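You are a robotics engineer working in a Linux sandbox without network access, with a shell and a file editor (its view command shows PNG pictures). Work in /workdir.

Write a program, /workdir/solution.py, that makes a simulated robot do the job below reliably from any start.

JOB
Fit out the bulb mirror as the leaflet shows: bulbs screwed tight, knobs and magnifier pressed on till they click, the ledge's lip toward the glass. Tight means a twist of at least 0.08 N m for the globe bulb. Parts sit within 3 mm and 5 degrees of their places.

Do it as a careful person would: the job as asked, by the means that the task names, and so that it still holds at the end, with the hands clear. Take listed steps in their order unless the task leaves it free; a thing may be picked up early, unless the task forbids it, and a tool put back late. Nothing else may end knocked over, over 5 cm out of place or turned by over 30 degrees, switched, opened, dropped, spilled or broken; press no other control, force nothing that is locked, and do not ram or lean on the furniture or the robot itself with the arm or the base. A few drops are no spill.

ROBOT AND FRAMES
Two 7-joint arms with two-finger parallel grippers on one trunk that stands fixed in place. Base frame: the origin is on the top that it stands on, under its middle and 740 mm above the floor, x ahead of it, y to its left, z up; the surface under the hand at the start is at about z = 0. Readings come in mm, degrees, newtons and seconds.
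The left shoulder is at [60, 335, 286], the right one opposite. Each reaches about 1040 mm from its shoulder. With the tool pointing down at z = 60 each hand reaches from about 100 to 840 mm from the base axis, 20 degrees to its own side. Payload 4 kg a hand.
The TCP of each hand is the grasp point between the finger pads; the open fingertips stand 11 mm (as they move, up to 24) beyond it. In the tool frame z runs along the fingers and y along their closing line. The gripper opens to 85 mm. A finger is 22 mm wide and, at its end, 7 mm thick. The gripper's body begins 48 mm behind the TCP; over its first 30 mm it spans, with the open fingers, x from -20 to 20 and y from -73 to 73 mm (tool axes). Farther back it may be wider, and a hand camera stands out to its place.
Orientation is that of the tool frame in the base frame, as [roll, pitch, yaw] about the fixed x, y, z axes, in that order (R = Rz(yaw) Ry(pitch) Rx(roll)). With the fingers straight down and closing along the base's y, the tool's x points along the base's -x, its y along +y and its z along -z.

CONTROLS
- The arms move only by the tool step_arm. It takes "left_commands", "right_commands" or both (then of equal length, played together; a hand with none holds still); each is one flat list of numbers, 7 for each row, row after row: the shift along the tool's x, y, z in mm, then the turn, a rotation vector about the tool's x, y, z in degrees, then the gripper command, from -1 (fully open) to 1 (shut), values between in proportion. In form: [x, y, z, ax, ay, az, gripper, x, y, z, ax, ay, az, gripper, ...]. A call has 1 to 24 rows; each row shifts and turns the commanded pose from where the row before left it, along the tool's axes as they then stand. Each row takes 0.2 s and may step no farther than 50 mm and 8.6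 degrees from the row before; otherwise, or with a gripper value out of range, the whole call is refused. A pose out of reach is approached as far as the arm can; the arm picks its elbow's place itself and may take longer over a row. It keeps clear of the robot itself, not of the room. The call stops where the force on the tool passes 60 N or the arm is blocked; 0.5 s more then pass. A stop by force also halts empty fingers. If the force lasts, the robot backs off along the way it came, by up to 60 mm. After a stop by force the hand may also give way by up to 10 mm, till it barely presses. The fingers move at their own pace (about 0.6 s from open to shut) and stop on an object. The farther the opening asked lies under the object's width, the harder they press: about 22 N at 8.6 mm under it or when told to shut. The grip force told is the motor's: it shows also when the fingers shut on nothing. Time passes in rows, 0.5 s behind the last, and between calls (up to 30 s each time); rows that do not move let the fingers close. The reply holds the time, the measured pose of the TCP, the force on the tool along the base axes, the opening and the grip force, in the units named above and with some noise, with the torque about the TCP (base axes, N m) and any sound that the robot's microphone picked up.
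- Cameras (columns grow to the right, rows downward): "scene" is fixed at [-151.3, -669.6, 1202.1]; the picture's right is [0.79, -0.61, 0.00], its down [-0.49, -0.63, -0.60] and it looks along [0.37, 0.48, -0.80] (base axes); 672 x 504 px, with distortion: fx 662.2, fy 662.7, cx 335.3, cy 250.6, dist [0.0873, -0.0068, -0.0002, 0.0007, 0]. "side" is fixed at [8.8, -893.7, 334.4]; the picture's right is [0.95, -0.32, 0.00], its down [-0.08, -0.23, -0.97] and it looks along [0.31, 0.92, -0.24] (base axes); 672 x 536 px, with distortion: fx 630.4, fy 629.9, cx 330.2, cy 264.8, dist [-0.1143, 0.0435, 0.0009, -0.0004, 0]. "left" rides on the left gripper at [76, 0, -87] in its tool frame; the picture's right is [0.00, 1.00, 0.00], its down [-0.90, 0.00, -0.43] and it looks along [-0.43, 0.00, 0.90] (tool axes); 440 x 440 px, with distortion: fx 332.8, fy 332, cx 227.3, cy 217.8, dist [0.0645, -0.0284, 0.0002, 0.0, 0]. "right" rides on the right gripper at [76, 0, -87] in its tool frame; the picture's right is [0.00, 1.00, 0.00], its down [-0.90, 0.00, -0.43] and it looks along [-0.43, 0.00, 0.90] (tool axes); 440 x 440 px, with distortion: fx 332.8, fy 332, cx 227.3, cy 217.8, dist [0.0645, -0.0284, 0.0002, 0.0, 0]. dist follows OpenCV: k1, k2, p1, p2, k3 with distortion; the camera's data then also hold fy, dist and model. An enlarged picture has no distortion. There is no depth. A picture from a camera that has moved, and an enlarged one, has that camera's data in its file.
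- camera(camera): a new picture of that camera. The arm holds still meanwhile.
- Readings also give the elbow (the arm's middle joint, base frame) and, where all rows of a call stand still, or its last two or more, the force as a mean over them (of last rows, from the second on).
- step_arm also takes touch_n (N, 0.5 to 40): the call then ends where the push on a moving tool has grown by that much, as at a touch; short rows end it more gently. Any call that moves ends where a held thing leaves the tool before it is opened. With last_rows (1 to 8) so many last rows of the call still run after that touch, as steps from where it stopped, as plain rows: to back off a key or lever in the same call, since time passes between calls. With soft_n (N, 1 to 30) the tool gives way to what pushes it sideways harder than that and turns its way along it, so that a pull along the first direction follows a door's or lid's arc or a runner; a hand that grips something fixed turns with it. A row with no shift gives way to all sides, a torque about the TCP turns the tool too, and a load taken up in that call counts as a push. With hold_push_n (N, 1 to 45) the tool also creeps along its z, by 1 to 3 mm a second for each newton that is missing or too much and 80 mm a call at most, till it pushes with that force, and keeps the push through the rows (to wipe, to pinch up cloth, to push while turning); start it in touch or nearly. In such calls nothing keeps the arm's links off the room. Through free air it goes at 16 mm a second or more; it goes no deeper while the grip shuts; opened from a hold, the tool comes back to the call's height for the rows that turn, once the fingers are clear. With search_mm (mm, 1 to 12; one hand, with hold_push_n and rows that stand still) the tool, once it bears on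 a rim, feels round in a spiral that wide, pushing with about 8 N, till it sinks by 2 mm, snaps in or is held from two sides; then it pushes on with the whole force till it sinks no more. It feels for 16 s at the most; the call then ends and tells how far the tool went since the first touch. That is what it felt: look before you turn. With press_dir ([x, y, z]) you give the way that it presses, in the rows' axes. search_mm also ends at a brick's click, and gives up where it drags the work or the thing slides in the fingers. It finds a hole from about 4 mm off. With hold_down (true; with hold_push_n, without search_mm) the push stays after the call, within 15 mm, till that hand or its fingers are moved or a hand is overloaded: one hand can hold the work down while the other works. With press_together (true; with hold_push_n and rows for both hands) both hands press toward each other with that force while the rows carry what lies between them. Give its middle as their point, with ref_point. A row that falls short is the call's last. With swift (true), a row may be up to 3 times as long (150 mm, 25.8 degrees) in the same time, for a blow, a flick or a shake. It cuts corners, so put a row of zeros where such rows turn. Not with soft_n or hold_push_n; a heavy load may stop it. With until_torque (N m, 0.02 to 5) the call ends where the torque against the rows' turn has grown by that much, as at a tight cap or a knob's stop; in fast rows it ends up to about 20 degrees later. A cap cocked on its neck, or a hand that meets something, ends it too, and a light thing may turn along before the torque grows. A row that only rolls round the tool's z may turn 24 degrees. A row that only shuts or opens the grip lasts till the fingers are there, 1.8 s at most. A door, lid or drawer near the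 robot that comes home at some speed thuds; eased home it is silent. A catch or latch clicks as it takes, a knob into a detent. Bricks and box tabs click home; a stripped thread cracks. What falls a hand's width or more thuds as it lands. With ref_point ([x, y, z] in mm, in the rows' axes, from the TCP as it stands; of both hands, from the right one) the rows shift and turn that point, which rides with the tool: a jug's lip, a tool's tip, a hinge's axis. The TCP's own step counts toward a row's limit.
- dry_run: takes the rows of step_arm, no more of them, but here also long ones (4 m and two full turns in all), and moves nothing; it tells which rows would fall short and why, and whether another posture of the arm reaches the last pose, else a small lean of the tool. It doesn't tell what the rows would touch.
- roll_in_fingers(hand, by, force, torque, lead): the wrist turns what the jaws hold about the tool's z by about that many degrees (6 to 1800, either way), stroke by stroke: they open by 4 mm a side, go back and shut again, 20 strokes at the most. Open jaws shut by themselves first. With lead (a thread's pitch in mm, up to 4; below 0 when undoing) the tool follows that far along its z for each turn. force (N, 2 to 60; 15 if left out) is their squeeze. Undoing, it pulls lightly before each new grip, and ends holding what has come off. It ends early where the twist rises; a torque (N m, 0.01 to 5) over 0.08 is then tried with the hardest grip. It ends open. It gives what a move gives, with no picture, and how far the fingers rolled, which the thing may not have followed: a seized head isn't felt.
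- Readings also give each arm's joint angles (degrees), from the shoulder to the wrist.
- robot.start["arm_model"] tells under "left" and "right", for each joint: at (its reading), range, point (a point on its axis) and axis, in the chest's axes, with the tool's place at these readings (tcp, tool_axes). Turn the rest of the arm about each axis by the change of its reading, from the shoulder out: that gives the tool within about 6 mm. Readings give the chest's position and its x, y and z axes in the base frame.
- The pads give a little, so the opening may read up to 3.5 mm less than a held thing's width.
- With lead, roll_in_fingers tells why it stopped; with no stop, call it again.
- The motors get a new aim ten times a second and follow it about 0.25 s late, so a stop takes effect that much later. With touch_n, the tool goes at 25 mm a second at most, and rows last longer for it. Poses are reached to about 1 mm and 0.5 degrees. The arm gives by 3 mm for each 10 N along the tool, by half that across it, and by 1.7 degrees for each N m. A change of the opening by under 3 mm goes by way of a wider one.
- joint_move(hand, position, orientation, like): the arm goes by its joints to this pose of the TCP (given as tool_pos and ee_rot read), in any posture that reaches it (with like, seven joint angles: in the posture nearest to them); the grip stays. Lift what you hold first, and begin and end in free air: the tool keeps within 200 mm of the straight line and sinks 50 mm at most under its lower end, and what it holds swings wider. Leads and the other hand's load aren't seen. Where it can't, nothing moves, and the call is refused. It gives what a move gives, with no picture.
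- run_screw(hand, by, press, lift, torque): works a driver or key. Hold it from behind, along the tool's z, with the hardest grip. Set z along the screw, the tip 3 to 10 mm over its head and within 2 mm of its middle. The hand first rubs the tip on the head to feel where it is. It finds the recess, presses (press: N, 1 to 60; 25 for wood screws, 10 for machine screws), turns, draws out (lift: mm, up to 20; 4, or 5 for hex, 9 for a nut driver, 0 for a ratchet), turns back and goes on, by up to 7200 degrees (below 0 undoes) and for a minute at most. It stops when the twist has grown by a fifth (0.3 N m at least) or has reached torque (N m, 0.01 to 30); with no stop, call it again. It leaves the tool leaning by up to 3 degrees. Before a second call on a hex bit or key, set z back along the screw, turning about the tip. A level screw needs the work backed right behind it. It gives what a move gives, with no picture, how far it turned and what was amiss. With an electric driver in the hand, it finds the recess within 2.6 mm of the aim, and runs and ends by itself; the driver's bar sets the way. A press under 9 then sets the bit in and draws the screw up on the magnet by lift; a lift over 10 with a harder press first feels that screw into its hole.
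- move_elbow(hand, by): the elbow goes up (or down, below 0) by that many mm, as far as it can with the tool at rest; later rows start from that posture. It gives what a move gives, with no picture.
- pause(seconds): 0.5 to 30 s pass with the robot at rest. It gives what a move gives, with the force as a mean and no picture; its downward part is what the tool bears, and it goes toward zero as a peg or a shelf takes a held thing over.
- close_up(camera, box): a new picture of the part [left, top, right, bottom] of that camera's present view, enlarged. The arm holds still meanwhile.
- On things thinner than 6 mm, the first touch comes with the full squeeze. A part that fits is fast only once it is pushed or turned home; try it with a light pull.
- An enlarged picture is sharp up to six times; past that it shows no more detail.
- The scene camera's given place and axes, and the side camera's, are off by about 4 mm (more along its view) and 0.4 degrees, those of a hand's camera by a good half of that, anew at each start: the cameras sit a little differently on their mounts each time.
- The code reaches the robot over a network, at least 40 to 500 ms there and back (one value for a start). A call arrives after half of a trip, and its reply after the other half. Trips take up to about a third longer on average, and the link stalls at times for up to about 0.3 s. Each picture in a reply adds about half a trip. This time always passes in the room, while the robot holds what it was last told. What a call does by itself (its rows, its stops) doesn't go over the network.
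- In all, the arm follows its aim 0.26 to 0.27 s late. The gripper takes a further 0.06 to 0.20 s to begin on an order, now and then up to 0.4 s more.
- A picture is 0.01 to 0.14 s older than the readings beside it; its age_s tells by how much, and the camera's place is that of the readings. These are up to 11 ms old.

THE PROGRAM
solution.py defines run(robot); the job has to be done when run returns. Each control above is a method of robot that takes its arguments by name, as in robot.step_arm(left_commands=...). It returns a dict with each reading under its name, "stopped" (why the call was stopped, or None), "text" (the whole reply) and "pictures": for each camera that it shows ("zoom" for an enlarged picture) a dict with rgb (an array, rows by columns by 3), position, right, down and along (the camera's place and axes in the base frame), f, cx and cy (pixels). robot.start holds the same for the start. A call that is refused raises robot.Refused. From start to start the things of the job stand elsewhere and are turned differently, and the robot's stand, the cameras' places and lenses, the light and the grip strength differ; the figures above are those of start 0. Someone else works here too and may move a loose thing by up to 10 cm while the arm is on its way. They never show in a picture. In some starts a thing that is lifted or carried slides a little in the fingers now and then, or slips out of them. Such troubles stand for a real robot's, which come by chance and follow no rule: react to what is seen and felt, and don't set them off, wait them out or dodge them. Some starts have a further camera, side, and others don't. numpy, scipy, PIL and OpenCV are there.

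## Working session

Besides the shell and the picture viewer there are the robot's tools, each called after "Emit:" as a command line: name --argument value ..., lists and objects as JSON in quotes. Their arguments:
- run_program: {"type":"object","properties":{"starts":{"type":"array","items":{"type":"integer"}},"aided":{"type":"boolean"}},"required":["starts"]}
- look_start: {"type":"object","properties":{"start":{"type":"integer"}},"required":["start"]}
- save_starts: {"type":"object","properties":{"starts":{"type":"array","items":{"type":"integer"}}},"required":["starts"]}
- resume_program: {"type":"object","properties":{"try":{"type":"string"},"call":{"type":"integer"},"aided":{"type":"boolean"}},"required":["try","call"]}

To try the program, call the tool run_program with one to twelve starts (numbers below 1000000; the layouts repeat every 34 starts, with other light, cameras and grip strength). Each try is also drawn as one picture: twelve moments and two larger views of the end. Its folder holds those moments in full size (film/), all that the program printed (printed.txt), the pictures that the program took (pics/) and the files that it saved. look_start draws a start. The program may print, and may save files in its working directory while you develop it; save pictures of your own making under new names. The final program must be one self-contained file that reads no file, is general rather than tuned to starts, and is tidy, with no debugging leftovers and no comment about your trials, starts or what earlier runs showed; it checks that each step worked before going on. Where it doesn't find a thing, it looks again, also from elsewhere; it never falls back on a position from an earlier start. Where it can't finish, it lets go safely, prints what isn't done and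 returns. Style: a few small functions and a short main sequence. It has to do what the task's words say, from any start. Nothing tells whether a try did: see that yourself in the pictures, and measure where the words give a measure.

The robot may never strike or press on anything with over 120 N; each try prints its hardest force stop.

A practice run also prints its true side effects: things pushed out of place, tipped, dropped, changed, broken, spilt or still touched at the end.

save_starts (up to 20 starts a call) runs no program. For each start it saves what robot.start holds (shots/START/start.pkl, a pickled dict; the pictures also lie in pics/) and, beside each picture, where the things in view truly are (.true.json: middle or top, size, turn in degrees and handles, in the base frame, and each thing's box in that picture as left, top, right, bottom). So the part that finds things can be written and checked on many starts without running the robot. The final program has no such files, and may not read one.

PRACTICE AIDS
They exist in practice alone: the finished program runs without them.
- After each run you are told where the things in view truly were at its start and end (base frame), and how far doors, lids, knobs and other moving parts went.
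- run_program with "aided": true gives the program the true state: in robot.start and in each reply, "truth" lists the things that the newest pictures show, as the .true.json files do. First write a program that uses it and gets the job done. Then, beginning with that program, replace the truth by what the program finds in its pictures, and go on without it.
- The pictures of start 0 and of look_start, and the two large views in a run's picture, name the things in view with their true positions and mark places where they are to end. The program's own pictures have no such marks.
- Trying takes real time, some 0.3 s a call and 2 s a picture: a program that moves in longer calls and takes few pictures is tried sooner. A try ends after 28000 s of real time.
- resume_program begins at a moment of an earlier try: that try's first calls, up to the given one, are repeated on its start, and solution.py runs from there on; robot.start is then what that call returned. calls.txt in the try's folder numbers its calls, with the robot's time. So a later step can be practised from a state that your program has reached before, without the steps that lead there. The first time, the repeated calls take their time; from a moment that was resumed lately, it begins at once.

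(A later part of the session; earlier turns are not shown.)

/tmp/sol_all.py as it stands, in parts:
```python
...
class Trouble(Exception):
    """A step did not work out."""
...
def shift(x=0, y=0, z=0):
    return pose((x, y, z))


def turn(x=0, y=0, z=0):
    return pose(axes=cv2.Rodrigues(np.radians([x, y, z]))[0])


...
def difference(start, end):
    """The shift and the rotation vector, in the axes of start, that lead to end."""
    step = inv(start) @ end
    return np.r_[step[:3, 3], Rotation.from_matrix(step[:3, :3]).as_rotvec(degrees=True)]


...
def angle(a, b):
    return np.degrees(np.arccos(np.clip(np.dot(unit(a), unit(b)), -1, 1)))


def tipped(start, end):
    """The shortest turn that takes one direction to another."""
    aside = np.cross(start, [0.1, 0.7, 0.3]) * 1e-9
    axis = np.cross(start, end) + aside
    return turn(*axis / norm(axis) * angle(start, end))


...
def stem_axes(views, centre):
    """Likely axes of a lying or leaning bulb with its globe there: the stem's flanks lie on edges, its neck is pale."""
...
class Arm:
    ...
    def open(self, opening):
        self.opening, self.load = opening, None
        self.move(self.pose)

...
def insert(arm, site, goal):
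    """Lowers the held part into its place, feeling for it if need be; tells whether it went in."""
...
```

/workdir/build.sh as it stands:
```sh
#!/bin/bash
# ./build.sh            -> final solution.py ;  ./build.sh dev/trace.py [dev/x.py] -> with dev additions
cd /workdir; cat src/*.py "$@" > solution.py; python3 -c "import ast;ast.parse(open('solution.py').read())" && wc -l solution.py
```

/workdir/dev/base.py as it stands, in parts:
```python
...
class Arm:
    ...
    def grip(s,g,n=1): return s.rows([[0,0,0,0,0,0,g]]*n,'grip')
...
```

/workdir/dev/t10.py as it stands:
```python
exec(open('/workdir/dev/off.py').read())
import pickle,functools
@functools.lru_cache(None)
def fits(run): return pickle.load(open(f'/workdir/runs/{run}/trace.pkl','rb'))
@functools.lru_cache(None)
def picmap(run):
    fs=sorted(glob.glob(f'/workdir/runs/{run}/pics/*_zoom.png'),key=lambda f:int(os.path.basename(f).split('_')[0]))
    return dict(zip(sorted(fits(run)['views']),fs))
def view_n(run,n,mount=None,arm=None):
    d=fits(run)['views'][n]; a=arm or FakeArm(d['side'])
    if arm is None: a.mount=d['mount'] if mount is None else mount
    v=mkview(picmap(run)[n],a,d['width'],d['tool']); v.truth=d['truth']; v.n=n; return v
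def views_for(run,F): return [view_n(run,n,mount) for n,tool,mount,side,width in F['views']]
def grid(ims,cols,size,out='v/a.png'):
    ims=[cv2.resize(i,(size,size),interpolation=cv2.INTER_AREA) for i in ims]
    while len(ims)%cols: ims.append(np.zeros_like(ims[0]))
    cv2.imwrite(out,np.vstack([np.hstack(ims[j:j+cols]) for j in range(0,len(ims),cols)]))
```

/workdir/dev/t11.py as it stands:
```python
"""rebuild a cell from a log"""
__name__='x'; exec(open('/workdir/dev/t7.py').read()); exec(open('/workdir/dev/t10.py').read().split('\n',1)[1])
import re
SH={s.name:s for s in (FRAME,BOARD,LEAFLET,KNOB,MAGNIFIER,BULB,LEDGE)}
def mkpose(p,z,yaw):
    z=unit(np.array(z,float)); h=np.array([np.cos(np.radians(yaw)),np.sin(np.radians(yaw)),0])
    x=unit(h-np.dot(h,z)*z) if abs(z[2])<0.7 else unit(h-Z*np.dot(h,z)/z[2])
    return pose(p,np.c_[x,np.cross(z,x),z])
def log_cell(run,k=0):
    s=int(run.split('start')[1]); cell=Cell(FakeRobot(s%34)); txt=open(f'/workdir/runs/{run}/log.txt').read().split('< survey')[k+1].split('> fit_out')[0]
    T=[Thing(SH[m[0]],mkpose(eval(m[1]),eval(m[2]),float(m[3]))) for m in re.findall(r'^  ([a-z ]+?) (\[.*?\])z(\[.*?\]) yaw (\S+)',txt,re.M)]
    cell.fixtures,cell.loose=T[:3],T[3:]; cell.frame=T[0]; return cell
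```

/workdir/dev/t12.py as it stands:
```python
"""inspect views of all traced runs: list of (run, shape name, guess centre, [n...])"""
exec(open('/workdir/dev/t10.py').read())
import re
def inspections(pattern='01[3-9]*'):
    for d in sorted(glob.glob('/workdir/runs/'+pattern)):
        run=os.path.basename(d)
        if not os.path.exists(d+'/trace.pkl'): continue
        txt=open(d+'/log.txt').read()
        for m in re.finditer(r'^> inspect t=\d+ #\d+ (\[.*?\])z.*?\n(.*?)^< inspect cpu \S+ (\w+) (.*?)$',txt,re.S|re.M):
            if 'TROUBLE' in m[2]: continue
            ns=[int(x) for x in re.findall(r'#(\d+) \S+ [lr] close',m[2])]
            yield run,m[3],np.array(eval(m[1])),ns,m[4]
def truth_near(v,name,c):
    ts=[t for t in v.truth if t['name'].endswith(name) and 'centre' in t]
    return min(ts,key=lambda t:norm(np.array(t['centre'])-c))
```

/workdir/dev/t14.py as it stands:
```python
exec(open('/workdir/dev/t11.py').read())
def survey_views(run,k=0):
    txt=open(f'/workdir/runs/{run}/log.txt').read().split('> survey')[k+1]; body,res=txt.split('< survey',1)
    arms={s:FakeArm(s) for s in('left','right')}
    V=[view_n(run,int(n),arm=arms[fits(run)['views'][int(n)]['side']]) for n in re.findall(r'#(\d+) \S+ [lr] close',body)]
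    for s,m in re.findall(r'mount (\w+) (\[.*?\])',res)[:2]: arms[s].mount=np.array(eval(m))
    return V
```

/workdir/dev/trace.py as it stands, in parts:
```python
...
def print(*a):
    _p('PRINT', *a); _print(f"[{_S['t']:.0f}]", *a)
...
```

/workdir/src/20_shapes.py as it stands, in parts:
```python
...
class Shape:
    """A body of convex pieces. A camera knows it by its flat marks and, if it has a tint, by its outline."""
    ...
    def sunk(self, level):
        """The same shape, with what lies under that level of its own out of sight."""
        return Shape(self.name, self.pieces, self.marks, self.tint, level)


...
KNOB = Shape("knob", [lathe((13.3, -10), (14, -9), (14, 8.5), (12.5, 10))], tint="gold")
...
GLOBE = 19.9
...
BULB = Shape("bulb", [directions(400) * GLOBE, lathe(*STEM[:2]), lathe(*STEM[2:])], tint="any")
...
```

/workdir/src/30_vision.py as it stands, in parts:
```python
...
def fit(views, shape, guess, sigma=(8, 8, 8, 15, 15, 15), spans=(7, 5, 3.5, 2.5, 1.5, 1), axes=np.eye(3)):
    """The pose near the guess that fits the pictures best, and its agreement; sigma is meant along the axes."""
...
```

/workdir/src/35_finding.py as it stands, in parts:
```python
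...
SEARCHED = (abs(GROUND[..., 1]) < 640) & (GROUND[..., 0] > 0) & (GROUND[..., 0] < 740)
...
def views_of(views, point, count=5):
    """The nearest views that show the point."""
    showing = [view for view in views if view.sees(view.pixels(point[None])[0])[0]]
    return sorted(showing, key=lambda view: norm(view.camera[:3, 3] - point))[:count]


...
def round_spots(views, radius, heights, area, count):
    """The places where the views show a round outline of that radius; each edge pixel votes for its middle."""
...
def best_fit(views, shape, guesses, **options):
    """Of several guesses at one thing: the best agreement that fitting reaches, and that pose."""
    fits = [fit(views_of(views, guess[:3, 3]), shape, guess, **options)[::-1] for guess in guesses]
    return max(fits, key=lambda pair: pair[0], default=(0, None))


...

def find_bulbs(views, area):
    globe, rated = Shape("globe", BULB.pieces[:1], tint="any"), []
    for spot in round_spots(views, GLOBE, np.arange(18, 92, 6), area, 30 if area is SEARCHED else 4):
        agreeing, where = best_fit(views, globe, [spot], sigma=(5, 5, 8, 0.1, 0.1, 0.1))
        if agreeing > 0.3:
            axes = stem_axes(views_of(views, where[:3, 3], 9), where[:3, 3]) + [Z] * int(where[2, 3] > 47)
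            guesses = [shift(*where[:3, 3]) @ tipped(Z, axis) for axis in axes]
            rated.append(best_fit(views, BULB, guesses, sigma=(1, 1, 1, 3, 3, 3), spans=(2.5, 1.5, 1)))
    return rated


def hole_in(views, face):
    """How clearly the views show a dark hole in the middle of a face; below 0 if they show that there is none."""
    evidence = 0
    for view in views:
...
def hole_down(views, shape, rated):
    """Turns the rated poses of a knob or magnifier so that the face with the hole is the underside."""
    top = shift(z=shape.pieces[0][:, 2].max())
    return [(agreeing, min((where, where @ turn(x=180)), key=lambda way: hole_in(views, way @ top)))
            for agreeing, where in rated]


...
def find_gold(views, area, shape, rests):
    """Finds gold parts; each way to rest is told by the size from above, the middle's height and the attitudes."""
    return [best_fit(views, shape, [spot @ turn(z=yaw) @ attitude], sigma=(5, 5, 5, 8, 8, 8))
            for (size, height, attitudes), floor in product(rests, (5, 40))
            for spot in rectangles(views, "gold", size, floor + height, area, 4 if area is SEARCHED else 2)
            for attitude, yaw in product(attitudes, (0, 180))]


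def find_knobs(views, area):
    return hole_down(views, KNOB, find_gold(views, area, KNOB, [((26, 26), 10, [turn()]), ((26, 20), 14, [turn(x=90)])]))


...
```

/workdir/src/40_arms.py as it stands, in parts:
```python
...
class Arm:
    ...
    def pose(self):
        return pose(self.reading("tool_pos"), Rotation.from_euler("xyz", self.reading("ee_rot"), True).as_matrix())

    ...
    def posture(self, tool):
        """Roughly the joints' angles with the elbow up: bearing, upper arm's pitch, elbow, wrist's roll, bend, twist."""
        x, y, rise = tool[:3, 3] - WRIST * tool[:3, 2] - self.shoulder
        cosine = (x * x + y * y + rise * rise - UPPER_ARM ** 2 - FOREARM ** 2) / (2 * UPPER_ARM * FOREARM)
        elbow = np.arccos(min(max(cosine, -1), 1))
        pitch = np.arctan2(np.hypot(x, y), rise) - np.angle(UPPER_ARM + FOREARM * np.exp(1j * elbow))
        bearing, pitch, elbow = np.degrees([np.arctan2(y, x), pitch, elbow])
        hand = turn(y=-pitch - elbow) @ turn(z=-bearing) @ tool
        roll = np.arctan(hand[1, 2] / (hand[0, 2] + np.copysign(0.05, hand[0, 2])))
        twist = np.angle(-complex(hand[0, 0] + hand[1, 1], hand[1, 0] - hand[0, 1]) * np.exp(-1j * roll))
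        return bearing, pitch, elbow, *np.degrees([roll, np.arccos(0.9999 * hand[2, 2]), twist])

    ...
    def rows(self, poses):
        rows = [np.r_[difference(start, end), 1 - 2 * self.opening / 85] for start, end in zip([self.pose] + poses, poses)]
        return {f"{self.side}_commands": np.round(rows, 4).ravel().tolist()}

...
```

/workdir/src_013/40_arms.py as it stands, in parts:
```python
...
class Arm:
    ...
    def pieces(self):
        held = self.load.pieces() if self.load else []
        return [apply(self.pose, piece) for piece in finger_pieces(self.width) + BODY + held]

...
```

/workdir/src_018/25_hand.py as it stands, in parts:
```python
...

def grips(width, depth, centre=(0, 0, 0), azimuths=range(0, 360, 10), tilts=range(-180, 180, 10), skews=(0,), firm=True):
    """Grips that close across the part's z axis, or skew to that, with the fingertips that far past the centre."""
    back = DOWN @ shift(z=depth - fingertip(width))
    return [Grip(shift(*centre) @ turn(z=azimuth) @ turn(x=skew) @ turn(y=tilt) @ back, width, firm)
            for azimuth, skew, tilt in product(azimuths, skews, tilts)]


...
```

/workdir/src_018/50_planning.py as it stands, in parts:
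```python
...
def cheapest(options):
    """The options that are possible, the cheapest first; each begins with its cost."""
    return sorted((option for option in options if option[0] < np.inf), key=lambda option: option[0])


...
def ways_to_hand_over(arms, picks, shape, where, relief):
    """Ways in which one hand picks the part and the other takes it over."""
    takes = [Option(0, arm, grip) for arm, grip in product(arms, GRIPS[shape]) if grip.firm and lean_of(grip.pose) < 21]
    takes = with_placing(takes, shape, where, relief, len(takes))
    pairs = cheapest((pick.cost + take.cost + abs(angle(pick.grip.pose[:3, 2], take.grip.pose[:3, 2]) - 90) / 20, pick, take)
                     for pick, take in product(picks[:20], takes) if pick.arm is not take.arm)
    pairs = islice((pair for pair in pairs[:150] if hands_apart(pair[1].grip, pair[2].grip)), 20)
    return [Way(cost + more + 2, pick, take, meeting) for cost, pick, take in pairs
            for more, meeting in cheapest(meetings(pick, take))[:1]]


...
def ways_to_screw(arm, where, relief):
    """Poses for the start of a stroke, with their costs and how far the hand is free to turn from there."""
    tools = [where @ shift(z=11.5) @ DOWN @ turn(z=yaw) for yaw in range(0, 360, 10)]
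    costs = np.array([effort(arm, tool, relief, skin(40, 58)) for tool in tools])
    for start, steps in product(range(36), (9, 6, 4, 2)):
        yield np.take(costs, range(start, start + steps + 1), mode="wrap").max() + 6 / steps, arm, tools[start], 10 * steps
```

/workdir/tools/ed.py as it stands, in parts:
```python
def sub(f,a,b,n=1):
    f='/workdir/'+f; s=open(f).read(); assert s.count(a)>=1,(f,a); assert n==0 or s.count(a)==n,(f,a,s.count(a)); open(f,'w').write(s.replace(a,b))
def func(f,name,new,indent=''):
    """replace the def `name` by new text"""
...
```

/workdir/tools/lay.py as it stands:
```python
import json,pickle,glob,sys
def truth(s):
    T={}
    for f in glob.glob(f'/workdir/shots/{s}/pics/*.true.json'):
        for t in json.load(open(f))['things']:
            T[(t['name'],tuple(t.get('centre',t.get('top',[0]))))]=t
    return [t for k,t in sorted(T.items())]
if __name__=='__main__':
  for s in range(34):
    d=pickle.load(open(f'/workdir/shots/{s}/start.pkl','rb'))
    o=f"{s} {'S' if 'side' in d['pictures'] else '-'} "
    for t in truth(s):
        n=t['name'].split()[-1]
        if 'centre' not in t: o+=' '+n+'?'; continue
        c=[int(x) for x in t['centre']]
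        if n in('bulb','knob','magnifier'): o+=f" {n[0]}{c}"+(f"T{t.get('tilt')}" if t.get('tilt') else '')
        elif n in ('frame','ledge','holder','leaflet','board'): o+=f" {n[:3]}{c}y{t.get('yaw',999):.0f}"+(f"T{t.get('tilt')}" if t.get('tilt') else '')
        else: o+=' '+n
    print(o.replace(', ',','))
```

```bash
cd /workdir && python3 - <<'E'
import sys,collections; sys.path.insert(0,'/workdir/tools')
from lay import truth
C=collections.defaultdict(list)
for s in range(34):
    for t in truth(s):
        if t['name'].endswith('bulb'): C[t['tilt'],t['centre'][2]].append(s)
for k in sorted(C): print(k,len(C[k]),sorted(set(C[k])) if len(C[k])<15 else '',end='; ')
E
cat > dev/t29.py <<'E'
exec(open('/workdir/dev/t14.py').read()); exec(open('/workdir/dev/t12.py').read().split('\n',2)[2])
for run,name,c,ns,res in inspections('01[4-9]*'):
    if name!='bulb' or c[2]<47: continue
    V=[view_n(run,n) for n in ns]; t=truth_near(V[-1],'bulb',c)
    if t['centre'][2]<44 and hash(ns[0])%6: continue
    g=np.array(t['centre'])+[0,0,16.5]; o=dict(sigma=(1, 1, 1, 3, 3, 3), spans=(2.5, 1.5, 1))
    print(run[4:],t['centre'][2],'up %.2f'%fit(V,BULB,shift(*g),**o)[1],'sunk %.2f'%fit(V,BULB.sunk(-33),shift(*g),**o)[1],'false %.2f'%max(fit(V,BULB,shift(*g)@tipped(Z,a),**o)[1] for a in stem_axes(V,g)),end=' | ')
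E
python3 dev/t29.py
```

```text
(0, 35.0) 23 ; (0, 41.0) 155 ; (0, 45.0) 6 [15, 24, 31, 32]; (51, 31.0) 1 [1]; (66, 19.0) 2 [1, 13]; (66, 20.0) 1 [33]; (73, 16.0) 5 [7, 8, 24, 27, 29]; (73, 22.0) 3 [9, 12, 29]; (74, 15.0) 2 [10, 29]; (74, 21.0) 3 [6, 19, 26]; (81, 18.0) 1 [22]; (112, 25.0) 1 [5]; (123, 29.0) 1 [13]; start0 41.0 up 0.79 sunk 0.79 false 0.64 | start0 41.0 up 0.82 sunk 0.85 false 0.66 | start27 41.0 up 0.84 sunk 0.85 false 0.69 | start31 45.0 up 0.68 sunk 0.75 false 0.61 | start31 45.0 up 0.64 sunk 0.68 false 0.54 | start102 41.0 up 0.83 sunk 0.85 false 0.67 | start103 41.0 up 0.81 sunk 0.84 false 0.65 | start107 41.0 up 0.75 sunk 0.77 false 0.52 | start131 41.0 up 0.79 sunk 0.79 false 0.66 | start131 41.0 up 0.79 sunk 0.81 false 0.62 | start104 41.0 up 0.81 sunk 0.83 false 0.67 | start104 41.0 up 0.78 sunk 0.82 false 0.65 | start114 41.0 up 0.82 sunk 0.86 false 0.67 | start117 45.0 up 0.70 sunk 0.73 false 0.65 | start117 45.0 up 0.61 sunk 0.69 false 0.51 | start118 41.0 up 0.76 sunk 0.75 false 0.53 | start121 41.0 up 0.80 sunk 0.78 false 0.50 | start124 41.0 up 0.78 sunk 0.82 false 0.66 | start127 41.0 up 0.79 sunk 0.81 false 0.69 | start149 41.0 up 0.81 sunk 0.83 false 0.58 | 
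```

```bash
cd /workdir && python3 - <<'E'
import sys; sys.path.insert(0,'tools')
from ed import sub,func
func('src/35_finding.py','find_bulbs','''
def find_bulbs(views, area):
    """Finds globes and then their stems. One that is high enough is taken to stand upright unless it clearly leans."""
    globe, rated = Shape("globe", BULB.pieces[:1], tint="any"), []
    for spot in round_spots(views, GLOBE, np.arange(18, 92, 6), area, 30 if area is SEARCHED else 4):
        agreeing, where = best_fit(views, globe, [spot], sigma=(5, 5, 8, 0.1, 0.1, 0.1))
        if agreeing > 0.3:
            centre = where[:3, 3]
            upright, leaning = (best_fit(views, BULB, [shift(*centre) @ tipped(Z, axis) for axis in axes],
                                         sigma=(1, 1, 1, 3, 3, 3), spans=(2.5, 1.5, 1))
                                for axes in ([Z] * int(centre[2] > 47), stem_axes(views_of(views, centre, 9), centre)))
            rated.append(leaning if leaning[0] > upright[0] + 0.08 else upright)
    return rated
''')
sub('src/25_hand.py','''def grips(width, depth, centre=(0, 0, 0), azimuths=range(0, 360, 10), tilts=range(-180, 180, 10), skews=(0,), firm=True):''','''def grips(width, depth, centre=(0, 0, 0), azimuths=range(0, 360, 10), tilts=range(-180, 180, 10), skews=(0,),
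          firm=True):''')
sub('src/35_finding.py','''    return hole_down(views, KNOB, find_gold(views, area, KNOB, [((26, 26), 10, [turn()]), ((26, 20), 14, [turn(x=90)])]))''','''    rests = [((26, 26), 10, [turn()]), ((26, 20), 14, [turn(x=90)])]
    return hole_down(views, KNOB, find_gold(views, area, KNOB, rests))''')
sub('src/40_arms.py','''"""Roughly the joints' angles with the elbow up: bearing, upper arm's pitch, elbow, wrist's roll, bend, twist."""''','''"""Roughly the joints' angles with the elbow up: bearing, pitch, elbow, and the wrist's roll, bend, twist."""''')
sub('src/40_arms.py','''        rows = [np.r_[difference(start, end), 1 - 2 * self.opening / 85] for start, end in zip([self.pose] + poses, poses)]
''','''        gripper = 1 - 2 * self.opening / 85
        rows = [np.r_[difference(start, end), gripper] for start, end in zip([self.pose] + poses, poses)]
''')
sub('src/50_planning.py','''    pairs = cheapest((pick.cost + take.cost + abs(angle(pick.grip.pose[:3, 2], take.grip.pose[:3, 2]) - 90) / 20, pick, take)
                     for pick, take in product(picks[:20], takes) if pick.arm is not take.arm)''','''    pairs = cheapest((pick.cost + take.cost + abs(angle(pick.grip.pose[:3, 2], take.grip.pose[:3, 2]) - 90) / 20,
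                      pick, take) for pick, take in product(picks[:20], takes) if pick.arm is not take.arm)''')
sub('src/50_planning.py','''        yield np.take(costs, range(start, start + steps + 1), mode="wrap").max() + 6 / steps, arm, tools[start], 10 * steps''','''        worst = np.take(costs, range(start, start + steps + 1), mode="wrap").max()
        yield worst + 6 / steps, arm, tools[start], 10 * steps''')
E
awk 'length>120{print FILENAME": "FNR": "length}' src/*.py; cat dev/fast.py dev/cap.py
cat > dev/smoke.py <<'E'


SITES = [SITES[0], SITES[4]]
ATTEMPTS = 3
_smoke = dict(n=0)
_screw0 = screw
def screw(cell, site):
    _smoke['n'] += 1
    if _smoke['n'] == 1: raise Trouble('test')
    _screw0(cell, site)
E
./build.sh dev/trace.py dev/smoke.py
```

```text
# ======== dev: no screwing, few attempts
ATTEMPTS = 5
def screw(cell, site): _p('(screw skipped)')
_check = check
def check(cell, site):
    if site.shape is not BULB: _check(cell, site)


# ======== dev: few attempts
ATTEMPTS = 6
1445 solution.py
```

Emit:
run_program --starts '[168]' --aided true

```text
start 168: the program ran to its end; ended at 845 s after 350 calls; force stops 0; side effects: none; picture: runs/019_start168/film.png
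truly, at the start (base frame, mm): bulb mirror frame middle [355.0, -17.0, 29.0], turned 89.0 degrees; phone ledge middle [513.0, -336.0, 13.0], turned 151.0 degrees; globe bulb middle [295.0, 325.0, 41.0], turned 138.0 degrees; globe bulb middle [498.0, 281.0, 41.0], turned -162.0 degrees; globe bulb middle [498.0, 202.0, 41.0], turned -167.0 degrees; globe bulb middle [213.0, 279.0, 41.0], turned 83.0 degrees; globe bulb middle [363.0, 207.0, 45.0], turned -90.0 degrees; globe bulb middle [407.0, 371.0, 41.0], turned 89.0 degrees; dimmer knob middle [178.0, -112.0, 10.0], turned 110.0 degrees; dimmer knob middle [312.0, -449.0, 16.0], turned -25.0 degrees; round magnifier middle [194.0, -333.0, 15.0], turned 39.0 degrees; bulb holder middle [363.0, 245.0, 17.0], turned -90.0 degrees; blue work board middle [363.0, -45.0, 8.0], turned -90.0 degrees; bulb mirror leaflet middle [643.0, -45.0, 133.0], turned -90.0 degrees
truly, at the end (base frame, mm): bulb mirror frame middle [355.0, -17.0, 29.0], turned 89.0 degrees; globe bulb middle [295.0, 325.0, 41.0], turned 138.0 degrees; globe bulb middle [342.0, -142.0, 59.0], turned 177.0 degrees; globe bulb middle [498.0, 202.0, 41.0], turned -167.0 degrees; globe bulb middle [213.0, 279.0, 41.0], turned 83.0 degrees; globe bulb middle [363.0, 207.0, 45.0], turned -90.0 degrees; globe bulb middle [407.0, 371.0, 41.0], turned 89.0 degrees; dimmer knob middle [178.0, -112.0, 10.0], turned 110.0 degrees; dimmer knob middle [312.0, -449.0, 16.0], turned -25.0 degrees; round magnifier middle [194.0, -333.0, 15.0], turned 39.0 degrees; bulb holder middle [363.0, 245.0, 17.0], turned -90.0 degrees
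truly, parts that move: dressing table light button slides from 0 (shut) to 3 (open) mm: -0 at the start, -0 to -0 on the way, -0 at the end; ceiling light button slides from 0 (shut) to 3 (open) mm: -0 at the start, -0 to -0 on the way, -0 at the end
[444] Looking again, as test.
[845] The mirror is fitted out.
```

```bash
cd /workdir && ./build.sh dev/trace.py dev/cap.py && cp -r src src_020
```

```text
1439 solution.py
```

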